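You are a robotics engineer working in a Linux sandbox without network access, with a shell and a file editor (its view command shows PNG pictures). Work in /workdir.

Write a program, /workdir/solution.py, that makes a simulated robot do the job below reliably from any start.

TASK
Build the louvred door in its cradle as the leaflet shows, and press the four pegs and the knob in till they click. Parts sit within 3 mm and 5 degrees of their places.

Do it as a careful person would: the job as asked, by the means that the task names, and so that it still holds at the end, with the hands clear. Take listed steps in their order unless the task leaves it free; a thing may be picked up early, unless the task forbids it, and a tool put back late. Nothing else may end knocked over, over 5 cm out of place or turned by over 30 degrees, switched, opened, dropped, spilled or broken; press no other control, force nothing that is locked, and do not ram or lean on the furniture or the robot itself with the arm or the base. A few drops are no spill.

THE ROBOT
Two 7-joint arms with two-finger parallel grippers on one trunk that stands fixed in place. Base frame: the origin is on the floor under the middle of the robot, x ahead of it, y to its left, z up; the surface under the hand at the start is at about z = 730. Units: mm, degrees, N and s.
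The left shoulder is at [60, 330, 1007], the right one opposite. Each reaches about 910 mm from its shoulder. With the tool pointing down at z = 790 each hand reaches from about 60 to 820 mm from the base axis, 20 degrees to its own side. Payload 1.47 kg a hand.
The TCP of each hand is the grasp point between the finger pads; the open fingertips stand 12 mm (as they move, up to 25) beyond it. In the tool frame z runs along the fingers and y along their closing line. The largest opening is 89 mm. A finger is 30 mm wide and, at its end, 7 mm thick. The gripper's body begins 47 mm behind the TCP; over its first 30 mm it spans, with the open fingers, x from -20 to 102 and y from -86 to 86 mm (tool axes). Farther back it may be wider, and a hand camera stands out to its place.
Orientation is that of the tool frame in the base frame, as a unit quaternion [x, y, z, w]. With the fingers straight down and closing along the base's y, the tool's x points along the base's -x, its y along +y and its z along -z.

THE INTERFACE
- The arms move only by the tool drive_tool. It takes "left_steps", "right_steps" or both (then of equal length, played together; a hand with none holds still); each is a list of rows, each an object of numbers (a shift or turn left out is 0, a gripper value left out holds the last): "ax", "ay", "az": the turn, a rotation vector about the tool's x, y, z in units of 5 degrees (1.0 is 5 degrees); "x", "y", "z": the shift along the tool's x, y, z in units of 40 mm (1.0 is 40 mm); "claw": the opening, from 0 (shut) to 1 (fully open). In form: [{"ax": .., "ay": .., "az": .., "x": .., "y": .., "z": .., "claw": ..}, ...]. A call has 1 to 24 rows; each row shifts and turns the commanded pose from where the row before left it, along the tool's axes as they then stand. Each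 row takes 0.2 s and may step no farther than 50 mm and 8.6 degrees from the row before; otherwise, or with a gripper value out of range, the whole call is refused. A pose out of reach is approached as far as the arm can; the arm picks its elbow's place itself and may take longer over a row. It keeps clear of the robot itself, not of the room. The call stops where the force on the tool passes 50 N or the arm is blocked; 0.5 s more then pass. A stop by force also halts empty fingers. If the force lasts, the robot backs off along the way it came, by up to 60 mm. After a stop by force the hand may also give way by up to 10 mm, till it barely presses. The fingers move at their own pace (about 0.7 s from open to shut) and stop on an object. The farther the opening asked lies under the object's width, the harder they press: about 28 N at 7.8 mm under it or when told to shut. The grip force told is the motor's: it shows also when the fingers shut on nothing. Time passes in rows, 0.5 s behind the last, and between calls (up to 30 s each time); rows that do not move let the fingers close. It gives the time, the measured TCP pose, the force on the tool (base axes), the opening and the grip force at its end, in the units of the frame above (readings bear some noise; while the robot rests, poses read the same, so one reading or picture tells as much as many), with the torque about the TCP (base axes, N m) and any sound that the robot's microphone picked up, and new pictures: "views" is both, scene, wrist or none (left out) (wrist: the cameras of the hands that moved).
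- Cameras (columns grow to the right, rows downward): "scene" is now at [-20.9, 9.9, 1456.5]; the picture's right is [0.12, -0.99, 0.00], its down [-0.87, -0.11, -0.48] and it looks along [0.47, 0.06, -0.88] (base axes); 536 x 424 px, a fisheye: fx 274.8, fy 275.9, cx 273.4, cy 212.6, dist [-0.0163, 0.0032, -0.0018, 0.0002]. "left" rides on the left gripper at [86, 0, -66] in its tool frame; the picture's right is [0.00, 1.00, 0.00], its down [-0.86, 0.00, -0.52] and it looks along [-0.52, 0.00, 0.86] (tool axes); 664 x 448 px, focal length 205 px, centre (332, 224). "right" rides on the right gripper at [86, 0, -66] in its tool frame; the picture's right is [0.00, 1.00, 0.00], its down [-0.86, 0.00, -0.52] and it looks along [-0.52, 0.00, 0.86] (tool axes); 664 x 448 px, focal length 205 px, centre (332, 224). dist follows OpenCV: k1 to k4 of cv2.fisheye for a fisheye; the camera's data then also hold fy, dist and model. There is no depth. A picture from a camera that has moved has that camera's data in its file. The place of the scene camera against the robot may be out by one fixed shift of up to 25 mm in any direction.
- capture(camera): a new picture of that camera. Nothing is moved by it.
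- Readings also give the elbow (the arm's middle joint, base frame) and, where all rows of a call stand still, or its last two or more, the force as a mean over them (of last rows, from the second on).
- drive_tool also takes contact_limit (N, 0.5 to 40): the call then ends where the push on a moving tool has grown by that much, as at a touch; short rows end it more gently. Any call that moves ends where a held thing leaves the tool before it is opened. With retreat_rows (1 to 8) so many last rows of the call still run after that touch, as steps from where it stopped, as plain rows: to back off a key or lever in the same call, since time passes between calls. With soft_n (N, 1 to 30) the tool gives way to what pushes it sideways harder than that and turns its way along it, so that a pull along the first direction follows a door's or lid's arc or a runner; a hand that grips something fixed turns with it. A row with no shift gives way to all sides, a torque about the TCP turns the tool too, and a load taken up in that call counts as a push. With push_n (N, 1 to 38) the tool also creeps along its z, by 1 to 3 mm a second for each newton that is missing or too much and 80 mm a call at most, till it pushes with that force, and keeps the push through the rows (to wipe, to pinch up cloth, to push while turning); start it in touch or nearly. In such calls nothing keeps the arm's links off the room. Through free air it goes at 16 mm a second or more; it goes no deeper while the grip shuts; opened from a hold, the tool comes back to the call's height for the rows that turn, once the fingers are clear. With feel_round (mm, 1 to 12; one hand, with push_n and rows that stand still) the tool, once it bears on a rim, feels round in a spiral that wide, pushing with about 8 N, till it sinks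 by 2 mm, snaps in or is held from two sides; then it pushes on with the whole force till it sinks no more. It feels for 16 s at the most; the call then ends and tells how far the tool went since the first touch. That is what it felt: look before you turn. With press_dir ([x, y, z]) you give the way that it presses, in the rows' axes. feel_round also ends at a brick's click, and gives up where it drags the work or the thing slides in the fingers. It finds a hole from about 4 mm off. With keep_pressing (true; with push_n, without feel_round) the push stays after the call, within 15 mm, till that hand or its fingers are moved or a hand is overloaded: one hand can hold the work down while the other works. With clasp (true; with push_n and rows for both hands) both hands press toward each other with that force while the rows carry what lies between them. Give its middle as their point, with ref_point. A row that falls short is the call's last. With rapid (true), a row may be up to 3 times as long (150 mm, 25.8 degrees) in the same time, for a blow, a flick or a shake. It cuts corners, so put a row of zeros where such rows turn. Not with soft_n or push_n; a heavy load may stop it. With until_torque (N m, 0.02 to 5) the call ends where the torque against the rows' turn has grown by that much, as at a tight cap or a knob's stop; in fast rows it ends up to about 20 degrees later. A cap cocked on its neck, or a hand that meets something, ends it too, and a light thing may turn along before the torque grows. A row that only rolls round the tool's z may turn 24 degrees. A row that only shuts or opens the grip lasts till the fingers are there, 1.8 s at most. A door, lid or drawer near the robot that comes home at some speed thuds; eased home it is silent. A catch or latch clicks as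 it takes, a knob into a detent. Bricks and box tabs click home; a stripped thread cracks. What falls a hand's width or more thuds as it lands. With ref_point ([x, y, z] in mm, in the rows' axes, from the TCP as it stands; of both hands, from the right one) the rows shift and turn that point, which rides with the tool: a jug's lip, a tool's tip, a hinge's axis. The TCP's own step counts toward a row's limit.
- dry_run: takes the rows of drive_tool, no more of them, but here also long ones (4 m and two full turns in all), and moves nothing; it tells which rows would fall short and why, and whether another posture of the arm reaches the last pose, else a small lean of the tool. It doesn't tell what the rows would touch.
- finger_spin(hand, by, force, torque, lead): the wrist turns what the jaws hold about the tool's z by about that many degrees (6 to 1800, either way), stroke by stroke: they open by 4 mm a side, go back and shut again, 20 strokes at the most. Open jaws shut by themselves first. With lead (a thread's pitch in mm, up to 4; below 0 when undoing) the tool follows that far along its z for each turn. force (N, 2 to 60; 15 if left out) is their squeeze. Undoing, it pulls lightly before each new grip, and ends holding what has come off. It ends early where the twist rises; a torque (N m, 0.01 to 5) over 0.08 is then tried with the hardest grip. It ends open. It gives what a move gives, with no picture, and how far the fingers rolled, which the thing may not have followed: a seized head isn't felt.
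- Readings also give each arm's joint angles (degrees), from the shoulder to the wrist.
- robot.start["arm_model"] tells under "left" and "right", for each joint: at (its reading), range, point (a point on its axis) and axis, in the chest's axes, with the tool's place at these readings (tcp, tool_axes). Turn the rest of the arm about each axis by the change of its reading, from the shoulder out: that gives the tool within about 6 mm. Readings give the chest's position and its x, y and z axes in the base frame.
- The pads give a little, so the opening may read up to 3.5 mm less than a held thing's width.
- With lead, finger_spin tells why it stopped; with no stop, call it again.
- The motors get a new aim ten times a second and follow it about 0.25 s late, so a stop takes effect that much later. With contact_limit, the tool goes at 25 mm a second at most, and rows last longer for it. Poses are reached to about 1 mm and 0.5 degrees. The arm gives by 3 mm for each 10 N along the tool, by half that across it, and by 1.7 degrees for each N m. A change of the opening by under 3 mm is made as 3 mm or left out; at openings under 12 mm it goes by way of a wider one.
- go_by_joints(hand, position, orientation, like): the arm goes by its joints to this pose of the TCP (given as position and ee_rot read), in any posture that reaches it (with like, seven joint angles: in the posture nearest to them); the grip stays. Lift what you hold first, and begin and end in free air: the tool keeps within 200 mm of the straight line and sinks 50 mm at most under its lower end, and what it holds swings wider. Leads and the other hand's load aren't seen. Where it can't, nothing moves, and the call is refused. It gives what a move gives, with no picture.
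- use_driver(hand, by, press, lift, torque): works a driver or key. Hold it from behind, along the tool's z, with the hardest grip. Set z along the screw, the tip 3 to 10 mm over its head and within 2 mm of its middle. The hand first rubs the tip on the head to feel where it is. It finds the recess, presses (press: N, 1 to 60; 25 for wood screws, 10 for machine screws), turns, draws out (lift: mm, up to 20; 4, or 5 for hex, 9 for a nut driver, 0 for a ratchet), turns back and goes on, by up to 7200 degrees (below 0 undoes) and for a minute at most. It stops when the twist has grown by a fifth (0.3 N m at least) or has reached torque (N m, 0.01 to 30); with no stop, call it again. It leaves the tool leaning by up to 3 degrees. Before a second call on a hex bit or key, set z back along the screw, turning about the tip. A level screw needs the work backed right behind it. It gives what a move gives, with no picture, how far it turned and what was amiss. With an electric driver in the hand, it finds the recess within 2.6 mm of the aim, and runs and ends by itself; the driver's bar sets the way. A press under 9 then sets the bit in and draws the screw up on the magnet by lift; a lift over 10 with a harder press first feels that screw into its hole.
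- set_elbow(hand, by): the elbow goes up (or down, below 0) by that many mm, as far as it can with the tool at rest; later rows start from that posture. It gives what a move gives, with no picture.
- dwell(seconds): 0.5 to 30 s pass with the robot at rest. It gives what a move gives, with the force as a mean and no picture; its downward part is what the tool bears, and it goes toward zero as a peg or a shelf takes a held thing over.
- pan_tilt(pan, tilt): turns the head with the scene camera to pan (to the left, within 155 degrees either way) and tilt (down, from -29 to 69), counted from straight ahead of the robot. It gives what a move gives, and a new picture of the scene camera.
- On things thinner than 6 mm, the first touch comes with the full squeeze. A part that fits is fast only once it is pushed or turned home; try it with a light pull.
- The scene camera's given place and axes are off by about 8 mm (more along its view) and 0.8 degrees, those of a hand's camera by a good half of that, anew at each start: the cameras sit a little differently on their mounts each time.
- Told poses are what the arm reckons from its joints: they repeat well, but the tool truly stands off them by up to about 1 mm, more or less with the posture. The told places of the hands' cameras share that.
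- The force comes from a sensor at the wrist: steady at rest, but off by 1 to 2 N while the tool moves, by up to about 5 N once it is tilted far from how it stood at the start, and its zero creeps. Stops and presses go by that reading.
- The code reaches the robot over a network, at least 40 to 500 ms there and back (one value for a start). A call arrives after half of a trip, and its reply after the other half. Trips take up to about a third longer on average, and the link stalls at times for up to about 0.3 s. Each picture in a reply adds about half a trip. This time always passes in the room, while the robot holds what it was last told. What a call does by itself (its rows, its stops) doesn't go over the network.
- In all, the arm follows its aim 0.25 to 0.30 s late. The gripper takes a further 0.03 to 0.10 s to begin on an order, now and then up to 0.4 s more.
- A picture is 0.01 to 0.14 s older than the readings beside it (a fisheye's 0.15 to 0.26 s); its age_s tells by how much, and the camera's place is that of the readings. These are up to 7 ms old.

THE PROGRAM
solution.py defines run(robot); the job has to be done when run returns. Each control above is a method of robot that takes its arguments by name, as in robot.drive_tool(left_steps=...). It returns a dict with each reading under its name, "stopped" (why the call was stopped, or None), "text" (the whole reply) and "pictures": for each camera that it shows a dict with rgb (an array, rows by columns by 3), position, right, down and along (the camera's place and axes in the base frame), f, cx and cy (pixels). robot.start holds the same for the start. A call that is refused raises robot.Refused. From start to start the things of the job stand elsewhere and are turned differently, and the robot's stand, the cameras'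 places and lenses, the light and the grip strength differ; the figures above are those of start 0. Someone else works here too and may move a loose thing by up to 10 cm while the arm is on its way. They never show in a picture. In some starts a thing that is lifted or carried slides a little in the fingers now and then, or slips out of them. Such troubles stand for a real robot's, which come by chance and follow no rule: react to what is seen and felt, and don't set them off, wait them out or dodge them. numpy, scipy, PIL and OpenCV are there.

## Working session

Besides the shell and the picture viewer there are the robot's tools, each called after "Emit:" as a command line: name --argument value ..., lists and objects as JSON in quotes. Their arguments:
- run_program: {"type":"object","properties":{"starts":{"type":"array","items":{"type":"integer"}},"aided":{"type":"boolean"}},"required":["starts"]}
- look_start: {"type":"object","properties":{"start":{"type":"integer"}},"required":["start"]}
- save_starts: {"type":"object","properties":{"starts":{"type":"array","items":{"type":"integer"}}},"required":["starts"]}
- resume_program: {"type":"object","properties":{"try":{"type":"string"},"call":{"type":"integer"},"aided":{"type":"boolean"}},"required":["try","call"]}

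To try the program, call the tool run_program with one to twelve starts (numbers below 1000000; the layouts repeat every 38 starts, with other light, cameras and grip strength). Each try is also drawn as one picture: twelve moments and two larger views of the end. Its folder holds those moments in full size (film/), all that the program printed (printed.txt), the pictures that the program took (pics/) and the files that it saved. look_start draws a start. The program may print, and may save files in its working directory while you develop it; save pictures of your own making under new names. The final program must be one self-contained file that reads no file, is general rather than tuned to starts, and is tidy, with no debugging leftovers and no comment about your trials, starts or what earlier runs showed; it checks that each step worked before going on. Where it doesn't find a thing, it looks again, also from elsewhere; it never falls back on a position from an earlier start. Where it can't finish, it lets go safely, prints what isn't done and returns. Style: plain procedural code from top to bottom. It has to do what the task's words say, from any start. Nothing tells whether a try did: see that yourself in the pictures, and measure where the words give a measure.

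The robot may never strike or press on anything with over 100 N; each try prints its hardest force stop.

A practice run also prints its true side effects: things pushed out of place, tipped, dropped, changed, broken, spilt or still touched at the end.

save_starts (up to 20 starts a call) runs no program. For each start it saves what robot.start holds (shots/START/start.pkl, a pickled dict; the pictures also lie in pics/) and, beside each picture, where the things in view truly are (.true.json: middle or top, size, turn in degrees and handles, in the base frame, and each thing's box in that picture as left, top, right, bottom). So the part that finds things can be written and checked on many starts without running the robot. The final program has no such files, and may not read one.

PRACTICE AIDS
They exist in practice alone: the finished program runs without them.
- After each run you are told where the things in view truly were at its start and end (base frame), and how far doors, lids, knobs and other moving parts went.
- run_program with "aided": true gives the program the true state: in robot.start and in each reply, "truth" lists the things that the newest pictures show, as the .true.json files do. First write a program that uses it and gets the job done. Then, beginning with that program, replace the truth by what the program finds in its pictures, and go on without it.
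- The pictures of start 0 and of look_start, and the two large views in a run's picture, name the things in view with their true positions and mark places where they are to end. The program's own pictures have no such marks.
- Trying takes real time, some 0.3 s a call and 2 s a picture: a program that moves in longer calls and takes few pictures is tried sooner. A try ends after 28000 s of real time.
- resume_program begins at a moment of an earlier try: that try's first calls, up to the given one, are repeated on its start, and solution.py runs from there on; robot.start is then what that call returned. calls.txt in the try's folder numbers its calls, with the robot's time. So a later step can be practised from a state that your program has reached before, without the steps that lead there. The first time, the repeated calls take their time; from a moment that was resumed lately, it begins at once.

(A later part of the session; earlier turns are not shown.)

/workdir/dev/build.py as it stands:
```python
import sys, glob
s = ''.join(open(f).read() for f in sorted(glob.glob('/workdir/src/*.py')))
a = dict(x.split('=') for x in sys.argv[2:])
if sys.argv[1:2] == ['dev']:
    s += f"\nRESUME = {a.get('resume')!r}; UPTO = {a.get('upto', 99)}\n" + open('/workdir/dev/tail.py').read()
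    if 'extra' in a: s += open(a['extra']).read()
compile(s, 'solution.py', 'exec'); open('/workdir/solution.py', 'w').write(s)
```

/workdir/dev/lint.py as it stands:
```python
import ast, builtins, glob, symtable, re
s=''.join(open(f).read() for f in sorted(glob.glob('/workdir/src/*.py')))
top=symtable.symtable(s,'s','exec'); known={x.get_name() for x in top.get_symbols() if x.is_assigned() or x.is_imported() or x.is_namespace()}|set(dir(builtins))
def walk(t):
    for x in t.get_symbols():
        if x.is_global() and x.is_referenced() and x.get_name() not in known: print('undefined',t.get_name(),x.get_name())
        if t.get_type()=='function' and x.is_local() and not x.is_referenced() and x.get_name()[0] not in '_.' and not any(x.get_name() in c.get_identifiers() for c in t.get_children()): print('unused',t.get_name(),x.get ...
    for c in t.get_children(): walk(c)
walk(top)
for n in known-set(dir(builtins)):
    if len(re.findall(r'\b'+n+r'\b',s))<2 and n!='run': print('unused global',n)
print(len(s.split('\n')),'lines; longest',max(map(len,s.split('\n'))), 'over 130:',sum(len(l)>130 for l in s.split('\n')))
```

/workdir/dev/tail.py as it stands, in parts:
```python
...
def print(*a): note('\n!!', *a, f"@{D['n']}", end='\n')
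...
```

```bash
cd /workdir && cat src/70_job*
```

```text
# ---------------------------------------------------------------- picking and placing

# For each round of putting a part in: how unlikely it is taken to have slid or swung in the fingers,
# and where to try aside of where the berth is seen, across the pads and along them.
DOUBTS = ((0.15, 0.4), (0.15, 0.15), (0.45, 0.45), (0.15, 0.15))
TAPS = (((0, 0), (0, 0), (0, 1.7), (0, -1.7)), ((0, 0), (1.1, 0), (-1.1, 0), (0, 3.2), (0, -3.2)),
        ((0, 0), (1.1, -1.7), (-1.1, 1.7), (1.1, 1.7), (-1.1, -1.7)), ((0, 0), (0, 4.8), (0, -4.8), (2, 0), (-2, 0)))


def slot_of(part):
    """The pose of a slat in the slot that it stands in, or None."""
    slots = (the('slat block')['pose'] @ np.array(STORES['slat'][1])[:, None] @ SHAPES['slat']['flips']).reshape(-1, 4, 4)
    errors = norm(apply(slots - part['pose'], SHAPES['slat']['boxes'][0])).max(1)
    return slots[errors.argmin()] if part['kind'] == 'slat' and errors.min() < 12 else None


def check_part(hand, part):
    """Looks at a part from close by and corrects its pose. Tells by how much."""
    views, before = [look(hand)], part['pose']
    fit(views, [freedom([the(kind)], (3, 3, 0.7), (0.05, 0.05, 1)) for kind in FIXTURES[1:]], (5, 4, 2, 1.5))
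    slot = slot_of(part)
    if slot is None:
        fit(views, [freedom([part], (3, 3, 0.7), 2)], (5, 4, 2, 1.5))
    else:
        part['pose'] = slot
        fit(views, [freedom([part], (0.7, 0.3, 0.3), (0.3, 1, 0.5), slot @ shift(-55 * Z))], (3, 2, 1.5))
    if part['kind'] == 'peg' or merit(views, part) < 0.33:
        search_near(views, part)
    if SHAPES[part['kind']]['round']:
        settle(views, part)
    if merit(views, part) < 0.25:
        raise Trouble(f"the {part['kind']} is not where it was")
    return apart(part['kind'], part['pose'], before)


def lift(part, unloaded):
    """Draws a gripped part up. One that jams in its block and takes that along is put back. Tells whether it came free."""
    hand, start = part['hand'], tool_pose(part['hand'])
    for height in (12, 26, LIFT):
        glide_freely(hand, shift(height * Z) @ start, 7)
        if unloaded - reading(hand, 'force')[2] > 1.8 + weight(part['kind']):
            glide(hand, start, 4, 8)
            let_go(part)
            part['pose'] = part['origin']
            return False
    return True


def pick(plan):
    """Takes a part as planned. Tells whether it did: one that lies a little differently needs a new plan."""
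    hand, part = plan['hand'], plan['part']
    part['pose'] = plan['pose']
    travel(hand, plan['posture'])
    set_opening(hand, plan['opening'])
    if check_part(hand, part) > 6:
        return False
    goal = part['pose'] @ plan['tool']
    glide_freely(hand, backed(goal, 22))
    glide_freely(hand, backed(goal, 12), 5, 6)
    unloaded = reading(hand, 'force')[2]
    near_bench = clearance(hand_solids(shift(-2.5 * Z)[None] @ goal, plan['opening']), hard_solids(part))[0, :2].min() < 0
    deeper = 3.8 if lies_flat(part) else 2.5 * near_bench
    if glide(hand, shift(-deeper * Z) @ goal, 3, 4) > 7:
        raise Trouble('the fingers were held up')
    set_opening(hand, 0)
    width = reading(hand, 'grip_width')
    if part['kind'] == 'peg' and abs(width + plan['width'] - 20) < 1.2:    # it lies the other way round
        part['pose'] = part['pose'] @ spin(180 * X)
        set_opening(hand, plan['opening'])
        withdraw(hand)
        return False
    if not plan['width'] - 4 < width < plan['width'] + 2:
        raise Trouble(f"the {part['kind']} was missed")
    slack = inverse(tool_pose(hand)) @ goal
    grip = frame(turn(turn_of(slack[:3, :3]) * Y), slack[:3, 3] * (1, 0, 1)) @ inverse(plan['tool'])
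    part.update(hand=hand, grip=grip, gripped=grip, taken=goal, pads=plan['pads'], width=plan['width'], origin=part['pose'])
    return lift(part, unloaded)


def check_grip(part, views, doubts=DOUBTS[0]):
    """Works out how the held part sits in the fingers: it may have slid down in them, or swung about the pads."""
    kind, tool, pads = part['kind'], views[-1]['tool'], shift(part['pads'])
    views = [dict(view, tool=np.eye(4), edges=edge_map(view)) for view in views]
    downs = [np.degrees(np.arctan2(-T[2, 0], -T[2, 2])) for T in (part['taken'], tool)]
    down, slide, swing = np.array(list(itertools.product(downs, range(0, 33, 2), np.arange(-30, 30.1, 0.75)))).T
    hidden = norm(np.cross(turn(down[:, None] * Y) @ Z, unit(part['pads'] - CAMERA[:3, 3]))) < (0.5 if SHAPES[kind]['round'] else 0.2)
    down, slide, swing = (values[~hidden | (slide == 0)] for values in (down, slide, swing))
    moves = frame(turn(swing[:, None] * Y), slide[:, None] * (turn(down[:, None] * Y) @ Z))
    grips = pads @ moves @ inverse(pads) @ part['gripped']
    between = solids(shift(fingertip(part['width']) * Z), np.array([centred(24, 1, -34, -4)]))
    out = clearance(solids(grips, SHAPES[kind]['boxes']), between).min(1) > 0
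    doubt = np.where(swing == 0, doubts[0] * (slide > 0), doubts[1] * (1 + 2 * SHAPES[kind]['round']))
    doubt += out * (doubt > 0) + 0.02 * np.sqrt(abs(swing))
    chosen = [doubt.argmin(), apart(kind, grips, part['grip']).argmin()]
    for k in np.argsort(doubt / 2 - pose_scores(views, kind, grips, 200, False))[:200]:
        if len(chosen) < 8 and apart(kind, grips[chosen], grips[k]).min() > 3:
            chosen.append(k)
    tried, usual = [], agreement(views, dict(kind=kind, pose=part['gripped']))[1] / len(views) + 20
    for k in set(chosen):
        guess = dict(kind=kind, pose=grips[k])
        fit(views, [freedom([guess], (0.8, 0.2, 0.6), (0.3, 0.5, 0.4), pads)], (2.5, 1.5) if kind == 'slat' else (5, 4, 2, 1.5))
        hits, total = agreement(views, guess)
        tried.append(((hits - 0.35 * total) / usual - doubt[k], guess['pose']))
    part['grip'] = max(tried, key=lambda pair: pair[0])[1]
    part['pose'] = tool @ part['grip']


def check_owner(views, part, owner):
    """Looks where the block or the door stands that a held part is to go into, past that part in each picture."""
    known = THINGS[:]
    THINGS[:] = without(part) + [dict(kind=part['kind'], pose=view['tool'] @ part['grip'], view=view) for view in views]
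    if 'block' in owner['kind']:
        things = [owner]
        fit(views, [freedom(things, 2, 0.3)])
    else:
        things = [owner, the('cradle')]
        fit_door(views)
    hits, total = np.array([agreement(views, thing) for thing in things]).T
    THINGS[:] = known
    if total.sum() > 15 and all(hits < 0.25 * (total + 5)):
        raise Trouble(f"the {things[-1]['kind']} is not where it was")


def plan_placing(part, berths):
    """For a held part: a berth, with the way round that the part goes in, and the posture at a gate in front of it."""
    hand, kind = part['hand'], part['kind']
    grasp = dict(tool=inverse(part['grip'])[None], width=np.array([part['width']]), contact=np.zeros((1, 3)), narrow=np.zeros(1))
    legs, costs = (values[0] for values in place_options(part, grasp, berths))
    options = np.argsort(costs + stretch(hand, legs))[:48]
    total = costs[options] + postures(hand, legs[options])[1]
    options = options[np.argsort(total)[:min(6, np.isfinite(total).sum())]]
    if not len(options):
        return None
    chosen = [berths[k * len(berths) // len(costs)] for k in options]
    compass = turn(np.arange(0, 360, 22.5)[:, None] * Z) @ X
    ways = 45 * np.array([np.r_[compass, unit(compass + Z), [mouth_pose(berth, kind)[1]]] for berth in chosen])
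    path = shift(np.linspace(0, ways, 6, axis=2)) @ legs[options, 0][:, None, None]
    movers = solids(path, gripper_boxes(part['width'])), solids(path @ part['grip'], SHAPES[kind]['boxes'])
    gap = clearance(joined(movers), joined([hard_solids(), clutter_solids()])).min(-1)
    cost = costs[options, None] + np.exp(-gap / 3).sum(-1) + 4 * np.exp(-gap[..., -1] / 8) + ways[..., 0] / 200 + stretch(hand, path)
    i, j = np.unravel_index(np.argsort(cost, axis=None)[:50], cost.shape)
    q, effort = postures(hand, np.concatenate([path[i, j, -1:], legs[options[i]]], 1))
    k = (cost[i, j] + effort).argmin()
    if np.isfinite(cost[i, j][k] + effort[k]):
        mouth, way = mouth_pose(chosen[i[k]], kind)
        return dict(chosen[i[k]], turned=inverse(shift(STAND_OFF * way) @ mouth) @ legs[options[i[k]], 0] @ part['grip']), q[k]


def aim(part, berth, aside=(0, 0)):
    """The tool pose that puts the held part at a berth's mouth, and the direction out of the berth."""
    mouth, way = mouth_pose(berth, part['kind'])
    goal = mouth @ berth['turned'] @ inverse(part['grip'])
    along_pads = unit(np.cross(way, goal[:3, 1] + 0.01 * goal[:3, 0]))
    return shift(aside[0] * np.cross(along_pads, way) + aside[1] * along_pads) @ goal, way


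def misses(part, berth, aside=(0, 0)):
    """For two corners of the held part's leading end, the way from there to their places at the berth's mouth."""
    low, high = min(SHAPES[part['kind']]['boxes'], key=lambda box: box[0, 2])
    corners = apply(part['grip'] @ inverse(berth['turned']), np.array([low, [*high[:2], low[2]]]))
    return apply(aim(part, berth, aside)[0], corners) - apply(tool_pose(part['hand']), corners)


def depth_in(part, berth):
    return misses(part, berth).mean(0) @ aim(part, berth)[1]


def advance(part, berth, depth, step, limit):
    """Moves the held part along a berth's axis to this depth, or till it is pushed back."""
    way = (depth_in(part, berth) - depth) * aim(part, berth)[1]
    glide(part['hand'], shift(way) @ tool_pose(part['hand']), step, limit)


def come_in(part, berth, doubts):
    """Brings the held part from its gate to the berth, and looks at both on the way."""
    hand, views = part['hand'], []
    for share in (0.5, 1, 1):
        views.append(look(hand))
        check_grip(part, views, doubts)
        check_owner(views, part, berth['owner'])
        goal, way = aim(part, berth)
        goal = shift(STAND_OFF * way) @ goal
        if len(views) < 3:
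            glide_freely(hand, shift((1 - share) * np.cross(np.cross(way, reading(hand, 'position') - goal[:3, 3]), way)) @ goal, 5, 6)


def line_up(part, berth, aside):
    """Brings the held part in line just short of the berth. The arm does not heed very small steps, so it nods."""
    hand, (goal, way) = part['hand'], aim(part, berth, aside)
    for count, height in enumerate((7, 4, 7, 4, 7, 4)):
        error = np.cross(np.cross(way, misses(part, berth, aside)), way)
        if count and norm(error).max() < 0.45 + 0.04 * count:
            break
        lag = (0.35 * bool(count)) * -error.mean(0)
        askew = not count or norm(error - error.mean(0)).max() > 0.3
        level = shift(misses(part, berth, aside).mean(0)) @ tool_pose(hand)
        if glide(hand, shift(height * way + lag) @ (goal if askew else level), 5, 5) > 3:
            break


def feel_slide(part, berth):
    """Sets the held part down beside its berth, to feel how far it has slid in the fingers."""
    goal, way = aim(part, berth)
    glide(part['hand'], shift(STAND_OFF * way - 5 * berth['owner']['pose'][:3, 0]) @ goal)
    advance(part, berth, 30, 3, 4)
    axis = way @ tool_pose(part['hand'])[:3, :3]
    part['grip'] = shift(depth_in(part, berth) * axis) @ part['grip']
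    part['gripped'] = shift((part['grip'] - part['gripped'])[:3, 3] @ axis * axis) @ part['gripped']
    advance(part, berth, -STAND_OFF, 10, None)


def tap(part, berth, aside):
    """Tries to push the held part into its berth, this far aside of where it is seen. Tells how far it stopped short."""
    force, push, before = FITS[part['kind']][2], berth['push'], 1.5
    line_up(part, berth, aside)
    advance(part, berth, push + 2, 2, force)
    while before + 0.6 < depth_in(part, berth) < push - 1:
        before = depth_in(part, berth)
        advance(part, berth, push + 2, 2, force * (1.7 if before > 5 else 1.2))
    return push - depth_in(part, berth)


def feel_in(stile, berth):
    """Lowers the hinge stile and, where it bears on the cradle's rim, lets it feel round. Tells whether it went in."""
    hand, push = stile['hand'], berth['push']
    line_up(stile, berth, (0, 0))
    advance(stile, berth, push + 2, 2, FITS['hinge stile'][2])
    if depth_in(stile, berth) < push - 1.5:
        down = -tool_pose(hand)[2, :3]
        command('drive_tool', **{hand + '_steps': [{}] * 3}, push_n=10, feel_round=3, press_dir=down.tolist())
    if depth_in(stile, berth) < push - 2.5:
        return False
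    displace([the('cradle')], misses(stile, berth).mean(0) * (-1, -1, 0))    # feeling round may drag it along
    return True


def rock_home(stile, berth):
    """Pushes the knob stile down over the ends of the slats, and rocks it if it stops. Tells whether it got home."""
    for rock in (2 * Y, -4 * Y, 2 * Y + 1.5 * X, -3 * X, 1.5 * X, 0 * X):
        advance(stile, berth, berth['push'] + 2, 2, 10)
        if depth_in(stile, berth) > berth['push'] - 1.5:
            return True
        glide(stile['hand'], shift(rock) @ tool_pose(stile['hand']))
    return depth_in(stile, berth) > berth['push'] - 3


def ease_out(stile, berth):
    """Sets the knob stile level as it lifts it: cocked on one rail, it would draw that out of the door."""
    hand, depth = stile['hand'], depth_in(stile, berth)
    check_grip(stile, [look(hand)], DOUBTS[1])
    middle, tilt = shift(stile['pose'][:3, 3]), np.degrees(np.cross(stile['pose'][:3, 2], Z))
    glide(hand, shift(depth * Z) @ middle @ spin(tilt) @ inverse(middle) @ tool_pose(hand), 1.5)


def lower_onto_rails(stile, berth):
    """Taps the knob stile lightly onto the rails, which would lean along if it slid on them. Tells whether it went on."""
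    for aside in ((0, 0), (1.5, 0), (-1.5, 0), (0, 2), (0, -2)):
        line_up(stile, berth, aside)
        advance(stile, berth, 16, 1.2, FITS['knob stile'][2])
        if depth_in(stile, berth) > 13 and rock_home(stile, berth):
            return True
        if depth_in(stile, berth) > 3:
            ease_out(stile, berth)
        advance(stile, berth, -7, 3, None)
    return False


def try_round(part, berth, number):
    """One round of tries with a part that is held in front of its berth. Tells whether it went in."""
    if part['kind'] == 'hinge stile':
        return feel_in(part, berth)
    if part['kind'] == 'knob stile':
        return lower_onto_rails(part, berth)
    if part['kind'] == 'slat' and (number or norm((part['grip'] - part['gripped'])[:3, 3]) > 2.5):
        feel_slide(part, berth)
    for aside in TAPS[number]:
        if tap(part, berth, aside) < (4.5 if number and part['kind'] == 'peg' else 1.5):
            return True
        if depth_in(part, berth) < -3:
            break
        advance(part, berth, -7, 10, None)
    return False


def insert(part, berth):
    """Lines the held part up by eye and feels it into its berth. After some misses it starts again from the gate."""
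    gate = tool_pose(part['hand'])
    for number, doubts in enumerate(DOUBTS):
        come_in(part, berth, doubts)
        if try_round(part, berth, number):
            return
        advance(part, berth, -STAND_OFF, 10, None)
        glide_freely(part['hand'], gate, 5, 6)
    raise Trouble(f"the {part['kind']} would not go in")


def let_go(part):
    hand = part['hand']
    del part['grip']
    set_opening(hand, letting_go(part['width']))
    withdraw(hand)


def place(part, berths):
    """Puts the held part into one of the berths. Tells which, or None if the way it is held suits none."""
    plan = plan_placing(part, berths)
    if plan:
        berth, posture = plan
        travel(part['hand'], posture)
        insert(part, berth)
        let_go(part)
        return berth


def resting_places(kind):
    """The free berths in and on the blocks from which a part can be taken again with a better grip."""
    if kind not in STORES:
        return []
    block, slots = the(STORES[kind][0]), STORES[kind][1] * (kind != 'peg')
    berths = [dict(owner=block, pose=pose, way=Z, depth=FITS[kind][0], push=FITS[kind][1]) for pose in slots]
    berths += [dict(owner=block, pose=pose, way=Z, depth=2, push=0) for pose in LAID_DOWN.get(kind, [])]
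    others = solids_of([t for t in without(*held()) if t['kind'] in COUNTS])
    return [berth for berth in berths if clearance(solids(block['pose'] @ berth['pose'], SHAPES[kind]['boxes']), others).min() > 8]


def put_down(part):
    """Frees the hand of a part: into its block if that can be done, else where it was taken."""
    berths = resting_places(part['kind'])
    try:
        berth = berths and place(part, berths)
    except Trouble:
        berth = None
        if 'grip' not in part:
            raise
    if berth:
        part.update(pose=berth['owner']['pose'] @ berth['pose'], stored=True)
        return
    goal = part['origin'] @ inverse(part['grip'])
    travel_to_any(part['hand'], (shift(LIFT * Z) @ goal)[None])
    glide(part['hand'], shift(-2 * Z) @ goal, 4, 5)
    let_go(part)


# ---------------------------------------------------------------- the door

PINNED = turn(-90 * Y)
# The leaflet's steps: the part, its pose in the cradle's frame and the part that takes it.
STEPS = ([('hinge stile', shift((0, 0, 67)), 'cradle')]
         + [('rail', shift((0, y, 144)), 'hinge stile') for y in RAIL_Y[::-1]]
         + [('slat', frame(turn(SLANT * Z), (0, y, 138.3)), 'hinge stile') for y in SLAT_Y[::-1]]
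         + [('knob stile', shift((0, 0, 221)), 'hinge stile')]
         + [('peg', frame(PINNED, (-13, y, z)), stile) for z, stile in ((216, 'knob stile'), (72, 'hinge stile')) for y in RAIL_Y]
         + [('knob', frame(PINNED, (-20.5, 0, 221 + KNOB_Z)), 'knob stile')])


def door_berth(kind, seat, owner):
    owner = the(owner)
    pose = inverse(owner.get('seat', np.eye(4))) @ seat
    return dict(owner=owner, pose=pose, way=pose[:3, 2], depth=FITS[kind][0], push=FITS[kind][1])


def look_at_door(hand):
    views = [look(hand)]
    fit_door(views)
    return views


def seen_in_seat(views, part):
    """How well the pictures show a part in or a little above its seat. A slat may lean in its slot."""
    values, foot = [], shift(-63 * Z)
    for proud, lean in [(0, 0), (5, 0), (10, 0)] + [(0, -1.5), (0, 1.5)] * (part['kind'] == 'slat'):
        part['pose'] = the('cradle')['pose'] @ part['seat'] @ foot @ frame(turn(lean * Y), proud * Z) @ inverse(foot)
        fit(views, [freedom([part], (0.5, 0.5, 3), 1, part['pose'])], (2, 1.5))
        values.append(merit(views, part))
    return max(values)


def check_seat(part):
    """Looks whether a part that was let go is in its seat, if in doubt from elsewhere too."""
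    if seen_in_seat(look_at_door(STATE['working']), part) < 0.35:
        lookouts = apply(shift(part['pose'][:3, 3]), np.array([[-110, -40, 0], [-110, 40, 0]]))
        views = look_closely(lookouts, TABLE + 290)
        fit_door(views)
        if seen_in_seat(views, part) < 0.3:
            del part['seat']
            raise Trouble(f"the {part['kind']} is not in its seat")


def press_home(part):
    """Pinches a peg or the knob against the back of the door till it clicks, since a push would move the cradle."""
    head = part['seat'] @ shift(SHAPES[part['kind']]['boxes'][..., 2].max() * Z)
    span = (32 if part['kind'] == 'peg' else 14) - head[0, 3]
    pads = [spin(yaw * Z) @ spin(side * X) @ shift((aside, 0, lead - fingertip(span + 5)))
            for side in (-90, 90) for yaw in range(0, 360, 5) for aside in (-10, -5, 0, 5, 10) for lead in (8, 12, 16)]
    in_door = head @ shift(-span / 2 * Z) @ np.array(pads)
    level_door()
    closed, proud = the('cradle')['pose'] @ in_door, min(4, (89 - span) / 2 - 5) * (the('cradle')['pose'] @ head)[:3, 2]
    tools = shift(proud) @ closed
    cost = risk([(backed(tools, back), 89) for back in (0, 20, HOVER)] + [(closed, span + 7)], hard_solids(part))
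    cost += (inverse(np.array(pads))[:, 0, 3] / 10) ** 2 + 25 * (tools[:, 2, 2] > -0.3)
    _, hand, posture, k = easiest_way(np.stack([backed(tools, HOVER), tools], 1), cost)
    if not hand:
        raise Trouble(f"no way to press the {part['kind']}")
    set_opening(hand, 89)
    travel(hand, posture)
    look_at_door(hand)
    goal = the('cradle')['pose'] @ in_door[k]
    glide_freely(hand, backed(shift(proud) @ goal, 25))
    glide_freely(hand, shift(proud) @ goal, 4, 4.5)
    glide(hand, goal)
    for _ in range(5):
        clicked = 'snap' in set_opening(hand, 0)['text']
        width = reading(hand, 'grip_width')
        set_opening(hand, width + 10)
        if clicked or width < span + 0.7:
            break
    set_opening(hand, 89)
    withdraw(hand)
    if width < span - (3 if clicked else 1.2):
        del part['seat']
        raise Trouble(f"the {part['kind']} is not in its hole")
    if not clicked and width > span + 0.7:
        raise Trouble(f"the {part['kind']} did not click")


def best_plan(parts, berths):
    """A plan for the first of these parts that allows an easy one, or else the best there is."""
    plans = []
    for part in parts:
        plans += filter(None, [plan_transfer(part, berths)])
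        if plans and plans[-1]['cost'] < EASY:
            break
    return min(plans, key=lambda plan: plan['cost'], default=None)


def plan_part(parts, berths):
    """A plan that brings one of these parts to a berth, or first into its block if that is much easier."""
    kind, direct = parts[0]['kind'], best_plan(parts, berths)
    if direct and direct['cost'] < (TIGHT if kind == 'peg' else EASY) or not resting_places(kind):
        return direct
    staged = best_plan([t for t in parts if not (direct and 'stored' in t)], resting_places(kind))
    return dict(staged, staged=True) if staged and (not direct or staged['cost'] + 5 < direct['cost']) else direct


def displace(things, move):
    for thing in things:
        thing['pose'] = shift(move) @ thing['pose']


def shoves_for(part):
    """The small moves that may free a part: a block away from it, once at most along each side, or the part itself."""
    for block in map(the, FIXTURES[1:]):
        gap = clearance(solids_of([part]), solids_of([block]), 100).min()
        for axis, side in itertools.product((0, 1), (-26, 26)):
            move = side * block['pose'][:3, axis]
            then = clearance(solids_of([part]), solids(shift(move) @ block['pose'], SHAPES[block['kind']]['boxes']), 100).min()
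            if -6 < gap < 40 and then > gap + 15 and not any(abs(unit(move) @ way) > 0.7 for way in block.get('shoved', [])):
                yield block, move, False, gap / 8
    if lies_flat(part):
        along = unit(part['pose'][:3, 2] * (1, 1, 0))
        moves = [a * along + b * np.cross(Z, along) for a in (0, -45, 45, -100, 100) for b in (-14, 14, -35, 35, 0) if a or b]
    else:
        moves = turn(np.arange(-90, 91, 45)[:, None] * Z) @ (22 * X)
    for move in sorted(moves, key=norm):
        for drag in (False, True)[:1 + lies_flat(part)]:
            yield part, move, drag, 7 + norm(move) / 22 + 3 * drag


def plan_room(parts, berths, limit):
    """The shove after which one of these parts would be easiest to take, if that costs less than the limit."""
    best = None
    for part in parts:
        for thing, move, drag, doubt in shoves_for(part):
            moved = riders(thing)
            track = solids(shift(np.linspace(0 * move, move, 6)) @ thing['pose'], SHAPES[thing['kind']]['boxes'])
            gaps_on_way = clearance(track, joined([solids_of(without(*moved)), clutter_solids()])).min(1)
            if doubt + 8 > limit or gaps_on_way.min() < min(3, gaps_on_way[0] - 0.5):
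                continue
            effort, *how = plan_shove(thing, move, drag)
            if effort < RASH and doubt + effort / 2 + 7 < limit:
                displace(moved, move)
                plan = plan_part([part], berths)
                displace(moved, -move)
                cost = doubt + effort / 2 + min(plan['cost'] if plan else np.inf, RASH)
                if cost < limit:
                    best, limit = (thing, move, drag, *how), cost
    return best


def shove(thing, move, drag, hand, posture, start):
    set_opening(hand, 0)
    travel(hand, posture)
    glide_freely(hand, backed(start, 25))
    glide_freely(hand, start, 4, 5)
    if drag:
        glide(hand, shift(-10 * Z) @ start, 2, 3)
        glide(hand, shift(move) @ tool_pose(hand), 3, push_n=7)
    else:
        glide(hand, shift(move + 4 * unit(move)) @ start, 2.5, 12)
    displace(riders(thing), (reading(hand, 'position') - start[:3, 3] - 4 * unit(move)) * (1, 1, 0))
    thing['shoved'] = thing.get('shoved', []) + [unit(move)]
    withdraw(hand, -3 * unit(move))


def build_in(kind, seat, owner):
    """Brings a loose part of this kind into a seat. One that lies badly is first given room, or put into its block."""
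    for attempt in range(8):
        level_door()
        parts = sorted(loose(kind), key=lambda t: t['pose'][:3, 3] @ (0.2, -1, -3))
        if not parts:
            raise Trouble(f'no {kind} was found')
        berths = [door_berth(kind, seat, owner)]
        plan = plan_part(parts, berths)
        cost = plan['cost'] if plan else np.inf
        allowance = (10 + 6 * attempt) * (kind == 'slat')      # a lying slat is never easy, and moving it may not help
        tight = cost > TIGHT + allowance and kind in STORES
        room = tight and plan_room(parts, berths, cost if cost < RASH else np.inf)
        if room:
            shove(*room)
            if SHAPES[kind]['round']:
                survey_closely(kind)
            else:
                survey()
            continue
        if cost > RASH + allowance:
            raise Trouble(f'no way to grip a {kind}')
        if not pick(plan):
            continue
        part = plan['part']
        if kind != 'slat':
            check_grip(part, [look(plan['hand'])])
        if 'staged' not in plan and place(part, berths):
            part['seat'] = seat
            return
        put_down(part)
    raise Trouble(f'no {kind} could be brought to its seat')


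def free_hands():
    for part in held():
        put_down(part)
    hand = STATE['working']
    if hand and THINGS:
        set_opening(hand, letting_go(reading(hand, 'grip_width')))
        glide(hand, backed(tool_pose(hand), 40), 5, 8)


def take_bearings(kind, seat):
    """Finds everything anew, before this step. Its part may be in its seat after all, or may have upset the door."""
    free_hands()
    views, part = survey(), dict(kind=kind, seat=seat, home=True)
    if not SHAPES[kind]['round'] and len(all_of(kind)) < COUNTS[kind] and seen_in_seat(views, part) > 0.3:
        THINGS.append(part)
    elif kind == 'knob stile':
        for part in all_of('rail') + all_of('slat'):
            part.pop('home', None)


def in_seat(seat):
    return next((part for part in built() if part['seat'] is seat), {})


def do_step(kind, seat, owner):
    if not in_seat(seat):
        if SHAPES[kind]['round'] and (not loose(kind) or kind == 'peg' and not STATE['looked closely']):
            survey_closely(kind)
        build_in(kind, seat, owner)
    if SHAPES[kind]['round']:
        press_home(in_seat(seat))
    else:
        check_seat(in_seat(seat))
    in_seat(seat)['home'] = True


def pending():
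    """The numbers of the leaflet's steps that are still to be done."""
    return [number for number, (_, seat, _) in enumerate(STEPS) if 'home' not in in_seat(seat)]


def work(lost=True):
    """Takes the steps in their order, and gives each five tries. The bench is looked over again before the pegs."""
    troubles = []
    while pending() and troubles.count(pending()[0]) < 5:
        number = pending()[0]
        kind, seat, owner = STEPS[number]
        try:
            if lost:
                take_bearings(kind, seat)
                lost = False
            else:
                do_step(kind, seat, owner)
                lost = kind == 'knob stile'
        except (Trouble, STATE['robot'].Refused) as trouble:
            print(f'{kind}: {trouble}')
            troubles, lost = troubles + [number], True


def run(robot):
    STATE.update(robot=robot, readings=robot.start, working='right')
    MOUNT.update({hand: CAMERA for hand in HANDS})
    load_arms(robot.start)
    work()
    finish()


def finish():
    with suppress(Trouble, STATE['robot'].Refused):
        if pending():
            free_hands()
        park()
    print('Not done: ' + ', '.join(STEPS[number][0] for number in pending()) if pending() else 'The door is built.')
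```

```bash
cd /workdir && cat dev/ed.py; for f in src/*; do awk -v f=$f 'length>125 {print f":"FNR":"$0}' $f; done; awk 'length>120' solution.py | wc -l
```

```text
import glob
FILES = sorted(glob.glob('/workdir/src/*.py'))
def rep(old, new, files=FILES):
    hits = [f for f in files if old in open(f).read()]
    if len(hits) != 1 or open(hits[0]).read().count(old) != 1: print('!! NO UNIQUE MATCH', len(hits), old[:70]); return
    s = open(hits[0]).read(); open(hits[0], 'w').write(s.replace(old, new))
def span(start, end, new, files=FILES):
    hits = [f for f in files if start in open(f).read()]
    if len(hits) != 1: print('!! NO UNIQUE MATCH', len(hits), start[:70]); return
    s = open(hits[0]).read(); a = s.index(start); b = s.index(end, a) if end else len(s); open(hits[0], 'w').write(s[:a] + new + s[b:])
TAIL = ['/workdir/dev/tail.py']
src/20_models.py:41:    return [[r0 * s + z0 * Z, r1 * s + z1 * Z] + [unit(turn(side * Z) @ s + lean) for side in (11.25, -11.25)] for s in spokes]
src/20_models.py:55:    return dict(boxes=boxes, edges=edges, points=start + along * (end - start), tangent=unit(end - start), weight=weights[index],
src/20_models.py:57:                cores=np.concatenate([boxes * (x, y, 1) for x, y in ((0.9, 0.4), (0.7, 0.7), (0.4, 0.9))]) if is_round else boxes,
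src/20_models.py:87:        edges += barrel_edges(radius - 0.25, z0 + (1 if k else taper), radius - 0.25, z1) + end_rim(radius - 0.3, z0 + 0.4, -Z) * (k > 0)
src/20_models.py:230:        a, b = np.nonzero(np.all([(lows[:, k, None] < high[near, k]) & (highs[:, k, None] > low[near, k]) for k in range(3)], axis=0))
src/30_vision.py:146:                jacobian = np.hstack([sign * np.c_[pull @ P[:3, :3], np.radians(np.cross(points - P[:3, 3], pull)) @ P[:3, :3]]
src/40_find.py:11:        edges = cv2.Canny((1e4 * slope.real).astype(np.int16), (1e4 * slope.imag).astype(np.int16), 350, 600, L2gradient=True)
src/40_find.py:32:        return np.concatenate([pose_scores(views, kind, some, count, masked) for some in np.array_split(poses, len(poses) // 1000)])
src/40_find.py:53:        scores = sum(pose_scores([v], 'finger', v['tool'] @ inverse(offsets) @ inverse(v['tool']) @ finger['pose'], 40, False)
src/40_find.py:100:        good = (shared > 0.5 * np.maximum(span[:, 1] - span[:, 0], 1)) & np.all((lines > BENCH[0]) & (lines < BENCH[1]), axis=(1, 2))
src/40_find.py:178:        view[kind] = np.exp(-0.5 * norm((tints(view['image']) - GREY[view['hand']] - colour) / spread) ** 2).astype(np.float32)
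src/40_find.py:222:    leans = [turn(yaw * Z) @ turn(tilt * X) for tilt, step in ((0, 360), (25, 45), (50, 30), (72, 20), (90, 10), (108, 20), (180, 360))
src/40_find.py:224:    return (shift(np.reshape(seeds, (-1, 1, 1, 3))) @ frame(leans)[:, None] @ shift(np.arange(-15, 16, 5)[:, None] * Z)).reshape(-1, 4, 4)
src/40_find.py:250:    free = np.r_[1, 1, 1, 57 / np.hypot(np.roll(extent, 1), np.roll(extent, 2))] * ((1, 1, 0, 0, 0, 1) if kind in FIXTURES else 1)
src/40_find.py:271:        wider += colour_sum([view], 'peg', apply(peg['pose'], points)).sum() - colour_sum([view], 'peg', apply(peg['pose'], -points)).sum()
src/40_find.py:285:            flat = frame(turn(np.degrees(np.cross(axis, unit(axis * (1, 1, 0))))) @ part['pose'][:3, :3], (*place[:2], level))
src/40_find.py:297:    scores = pose_scores(views, kind, poses, 120, False) + 0.1 * colour_sum(views, kind, apply(poses, spine(kind, 5))).mean(1)
src/50_plan.py:13:        at, axis, point, tcp, axes = (np.array(start['arm_model'][hand][key]) for key in ('at', 'axis', 'point', 'tcp', 'tool_axes'))
src/50_plan.py:188:                tips = frame(turn((180 + tilt) * Y), [(across - sink, 0, hz - lead + along) for lead in leads for sink in sinks])
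src/50_plan.py:190:                touch = (abs(local[..., 0]) < 14) & (local[..., 2] < (-4 if SHAPES[kind]['round'] else -2.5)) & (local[..., 2] > -36)
src/50_plan.py:196:                    cost = 30 / np.sqrt(contact.sum() * area) + 3 / (1 + spread) + abs(apply(inverse(tip), middle[None])[0, 0]) / 20
src/50_plan.py:200:                        found.append((tool, 2 * hy, 2 * (hy + room), apply(mirrored, middle[None])[0], hx < 5.5, cost + 4 / room))
src/50_plan.py:212:    return solids(tools, np.reshape([gripper_boxes(width) for width in distinct_widths], (-1, *gripper_boxes(0).shape))[index])
src/50_plan.py:226:        fingers, body, to_clutter = fingers[free], body[free], clearance((boxes[0][free], boxes[1][free]), clutter, 20).min(1)
src/50_plan.py:367:    turns = (leans[:, None] @ [pointing(yaw + np.degrees(np.arctan2(way[1], way[0]))) for yaw in range(0, 360, 45)]).reshape(-1, 3, 3)
src/50_plan.py:372:    cost = risk([(backed(tools, back), 0) for back in (0, 20, HOVER)], hard_solids()) + 2 * (1 - (tools[:, :3, 1] @ way) ** 2)
src/60_move.py:85:            'right': ((280, -240, -25), (280, -20, -25), (470, -20, -25), (470, -240, -25), (400, 0, -90), (560, -100, -160))}
src/60_move.py:155:        poses = before @ twist(np.array(list(itertools.product(range(-8, 9, 2), range(-12, 13, 2), [0], [0], [0], range(-2, 3)))))
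src/60_move.py:229:                                     apply(block, ring * (45, 170, 0) + 220 * X), apply(cradle, ring * (45, 150, 0) - 260 * X))):
src/70_job.py:88:    hidden = norm(np.cross(turn(down[:, None] * Y) @ Z, unit(part['pads'] - CAMERA[:3, 3]))) < (0.5 if SHAPES[kind]['round'] else 0.2)
src/70_job.py:103:        fit(views, [freedom([guess], (0.8, 0.2, 0.6), (0.3, 0.5, 0.4), pads)], (2.5, 1.5) if kind == 'slat' else (5, 4, 2, 1.5))
src/70_job.py:129:    grasp = dict(tool=inverse(part['grip'])[None], width=np.array([part['width']]), contact=np.zeros((1, 3)), narrow=np.zeros(1))
src/70_job.py:142:    cost = costs[options, None] + np.exp(-gap / 3).sum(-1) + 4 * np.exp(-gap[..., -1] / 8) + ways[..., 0] / 200 + stretch(hand, path)
src/70_job.py:148:        return dict(chosen[i[k]], turned=inverse(shift(STAND_OFF * way) @ mouth) @ legs[options[i[k]], 0] @ part['grip']), q[k]
src/70_job.py:186:            glide_freely(hand, shift((1 - share) * np.cross(np.cross(way, reading(hand, 'position') - goal[:3, 3]), way)) @ goal, 5, 6)
src/70_job.py:325:    return [berth for berth in berths if clearance(solids(block['pose'] @ berth['pose'], SHAPES[kind]['boxes']), others).min() > 8]
src/70_job.py:354:         + [('peg', frame(PINNED, (-13, y, z)), stile) for z, stile in ((216, 'knob stile'), (72, 'hinge stile')) for y in RAIL_Y]
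src/70_job.py:458:            then = clearance(solids_of([part]), solids(shift(move) @ block['pose'], SHAPES[block['kind']]['boxes']), 100).min()
src/70_job.py:463:        moves = [a * along + b * np.cross(Z, along) for a in (0, -45, 45, -100, 100) for b in (-14, 14, -35, 35, 0) if a or b]
62
```

```bash
cd /workdir && cp -r src src_bak_0025 && cat > dev/wrap.py <<'EOF'
import glob, ast, io, tokenize, re
LIM = 125
def wrap_line(line, open_col):
    """open_col: column for continuation if the line is itself inside a bracket."""
    toks = []
    try:
        for t in tokenize.generate_tokens(io.StringIO(line.strip() + '\n').readline):
            toks.append(t)
    except (tokenize.TokenError, IndentationError):
        pass
    ind = len(line) - len(line.lstrip())
    stack, cands = [], []
    eq = None
    for k, t in enumerate(toks):
        c0, c1 = t.start[1] + ind, t.end[1] + ind
        if t.start[0] != 1: break
        if t.type == tokenize.OP and t.string in '([{':
            stack.append(c1)
        elif t.type == tokenize.OP and t.string in ')]}':
            if stack: stack.pop()
        else:
            col = stack[-1] if stack else open_col
            if not stack and eq is None and t.string in ('=', '+=', 'return'): eq = c1 + 1
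            pen = None
            if t.string == ',': cut, pen = c1, 0
            elif t.string == 'for': cut, pen = c0 - 1, -1.5
            elif t.string in ('if', 'and', 'or'): cut, pen = c0 - 1, -1
            elif t.string in ('+', '-', '&', '|') and line[c0 - 1] == ' ' and line[c1] == ' ': cut, pen = c0 - 1, 0.5
            elif t.string in ('@', '*') and line[c0 - 1] == ' ' and line[c1] == ' ': cut, pen = c0 - 1, 1.2
            if pen is not None:
                cands.append((cut, col, len(stack), pen))
    best = None
    for cut, col, depth, pen in cands:
        if col is None:
            if eq is None or cut < eq: continue
            a, b = line[:eq] + '(' + line[eq:cut], ' ' * (eq + 1) + line[cut:].strip() + ')'
            depth = 0.7
        else:
            a, b = line[:cut], ' ' * col + line[cut:].strip()
        if not line[cut:].strip() or max(len(a), len(b)) > LIM: continue
        cost = 2 * depth + pen + abs(len(a) - 95) / 60 + (len(b.strip()) < 10)
        if best is None or cost < best[0]: best = (cost, a, b)
    return best
for f in sorted(glob.glob('src/*.py')):
    src = open(f).read(); lines = src.split('\n')
    inside = {}
    stack = []
    for t in tokenize.generate_tokens(io.StringIO(src).readline):
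        inside.setdefault(t.start[0], stack[-1] if stack else None)
        if t.type == tokenize.OP and t.string in '([{': stack.append(t.end[1])
        elif t.type == tokenize.OP and t.string in ')]}': stack.pop()
    out = []
    for n, line in enumerate(lines, 1):
        if len(line) > LIM:
            b = wrap_line(line, inside.get(n))
            if b: out += b[1:]; print(b[1]); print(b[2]); continue
            print('!!', f, n, line)
        out.append(line)
    new = '\n'.join(out)
    assert ast.dump(ast.parse(new)) == ast.dump(ast.parse(src)), f
    open(f, 'w').write(new)
EOF
python dev/wrap.py && python dev/build.py && python dev/lint.py | grep -v unused
```

```text
    return [[r0 * s + z0 * Z, r1 * s + z1 * Z] + [unit(turn(side * Z) @ s + lean) for side in (11.25, -11.25)]
            for s in spokes]
    return dict(boxes=boxes, edges=edges, points=start + along * (end - start), tangent=unit(end - start),
                weight=weights[index],
                cores=np.concatenate([boxes * (x, y, 1) for x, y in ((0.9, 0.4), (0.7, 0.7), (0.4, 0.9))])
                if is_round else boxes,
        edges += (barrel_edges(radius - 0.25, z0 + (1 if k else taper), radius - 0.25, z1)
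                  + end_rim(radius - 0.3, z0 + 0.4, -Z) * (k > 0))
        a, b = np.nonzero(np.all([(lows[:, k, None] < high[near, k]) & (highs[:, k, None] > low[near, k])
                                  for k in range(3)], axis=0))
                jacobian = np.hstack([sign
                                      * np.c_[pull @ P[:3, :3], np.radians(np.cross(points - P[:3, 3], pull)) @ P[:3, :3]]
        edges = cv2.Canny((1e4 * slope.real).astype(np.int16), (1e4 * slope.imag).astype(np.int16),
                          350, 600, L2gradient=True)
        return np.concatenate([pose_scores(views, kind, some, count, masked)
                               for some in np.array_split(poses, len(poses) // 1000)])
        scores = sum(pose_scores([v], 'finger', v['tool'] @ inverse(offsets) @ inverse(v['tool']) @ finger['pose'],
                                 40, False)
        good = ((shared > 0.5 * np.maximum(span[:, 1] - span[:, 0], 1))
                & np.all((lines > BENCH[0]) & (lines < BENCH[1]), axis=(1, 2)))
        view[kind] = np.exp(-0.5
                            * norm((tints(view['image']) - GREY[view['hand']] - colour) / spread) ** 2).astype(np.float32)
    leans = [turn(yaw * Z) @ turn(tilt * X)
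             for tilt, step in ((0, 360), (25, 45), (50, 30), (72, 20), (90, 10), (108, 20), (180, 360))
    return (shift(np.reshape(seeds, (-1, 1, 1, 3))) @ frame(leans)[:, None]
            @ shift(np.arange(-15, 16, 5)[:, None] * Z)).reshape(-1, 4, 4)
    free = np.r_[1, 1, 1, 57 / np.hypot(np.roll(extent, 1), np.roll(extent, 2))] * ((1, 1, 0, 0, 0, 1)
                                                                                    if kind in FIXTURES else 1)
        wider += colour_sum([view], 'peg', apply(peg['pose'], points)).sum() - colour_sum([view], 'peg',
                                                                                          apply(peg['pose'], -points)).sum()
            flat = frame(turn(np.degrees(np.cross(axis, unit(axis * (1, 1, 0))))) @ part['pose'][:3, :3],
                         (*place[:2], level))
    scores = pose_scores(views, kind, poses, 120, False) + 0.1 * colour_sum(views, kind,
                                                                            apply(poses, spine(kind, 5))).mean(1)
        at, axis, point, tcp, axes = (np.array(start['arm_model'][hand][key])
                                      for key in ('at', 'axis', 'point', 'tcp', 'tool_axes'))
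                tips = frame(turn((180 + tilt) * Y), [(across - sink, 0, hz - lead + along)
                                                      for lead in leads for sink in sinks])
                touch = ((abs(local[..., 0]) < 14) & (local[..., 2] < (-4 if SHAPES[kind]['round'] else -2.5))
                         & (local[..., 2] > -36))
                    cost = (30 / np.sqrt(contact.sum() * area) + 3 / (1 + spread)
                            + abs(apply(inverse(tip), middle[None])[0, 0]) / 20)
                        found.append((tool, 2 * hy, 2 * (hy + room), apply(mirrored, middle[None])[0],
                                      hx < 5.5, cost + 4 / room))
    return solids(tools,
                  np.reshape([gripper_boxes(width) for width in distinct_widths], (-1, *gripper_boxes(0).shape))[index])
        fingers, body, to_clutter = (fingers[free], body[free],
                                     clearance((boxes[0][free], boxes[1][free]), clutter, 20).min(1))
    turns = (leans[:, None] @ [pointing(yaw + np.degrees(np.arctan2(way[1], way[0])))
                               for yaw in range(0, 360, 45)]).reshape(-1, 3, 3)
    cost = (risk([(backed(tools, back), 0) for back in (0, 20, HOVER)], hard_solids())
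            + 2 * (1 - (tools[:, :3, 1] @ way) ** 2))
            'right': ((280, -240, -25), (280, -20, -25), (470, -20, -25), (470, -240, -25),
                      (400, 0, -90), (560, -100, -160))}
        poses = (before
                 @ twist(np.array(list(itertools.product(range(-8, 9, 2), range(-12, 13, 2), [0], [0], [0], range(-2, 3))))))
                                     apply(block, ring * (45, 170, 0) + 220 * X),
                                     apply(cradle, ring * (45, 150, 0) - 260 * X))):
    hidden = norm(np.cross(turn(down[:, None] * Y) @ Z,
                           unit(part['pads'] - CAMERA[:3, 3]))) < (0.5 if SHAPES[kind]['round'] else 0.2)
        fit(views, [freedom([guess], (0.8, 0.2, 0.6), (0.3, 0.5, 0.4), pads)], (2.5, 1.5)
            if kind == 'slat' else (5, 4, 2, 1.5))
    grasp = dict(tool=inverse(part['grip'])[None], width=np.array([part['width']]),
                 contact=np.zeros((1, 3)), narrow=np.zeros(1))
    cost = (costs[options, None] + np.exp(-gap / 3).sum(-1) + 4 * np.exp(-gap[..., -1] / 8)
            + ways[..., 0] / 200 + stretch(hand, path))
        return (dict(chosen[i[k]], turned=inverse(shift(STAND_OFF * way) @ mouth) @ legs[options[i[k]], 0] @ part['grip']),
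                q[k])
            glide_freely(hand, shift((1 - share) * np.cross(np.cross(way, reading(hand, 'position') - goal[:3, 3]), way))
                         @ goal, 5, 6)
    return [berth
            for berth in berths if clearance(solids(block['pose'] @ berth['pose'], SHAPES[kind]['boxes']), others).min() > 8]
         + [('peg', frame(PINNED, (-13, y, z)), stile) for z, stile in ((216, 'knob stile'), (72, 'hinge stile'))
            for y in RAIL_Y]
            then = clearance(solids_of([part]), solids(shift(move) @ block['pose'], SHAPES[block['kind']]['boxes']),
                             100).min()
        moves = [a * along + b * np.cross(Z, along) for a in (0, -45, 45, -100, 100)
                 for b in (-14, 14, -35, 35, 0) if a or b]
2160 lines; longest 125 over 130: 0
```

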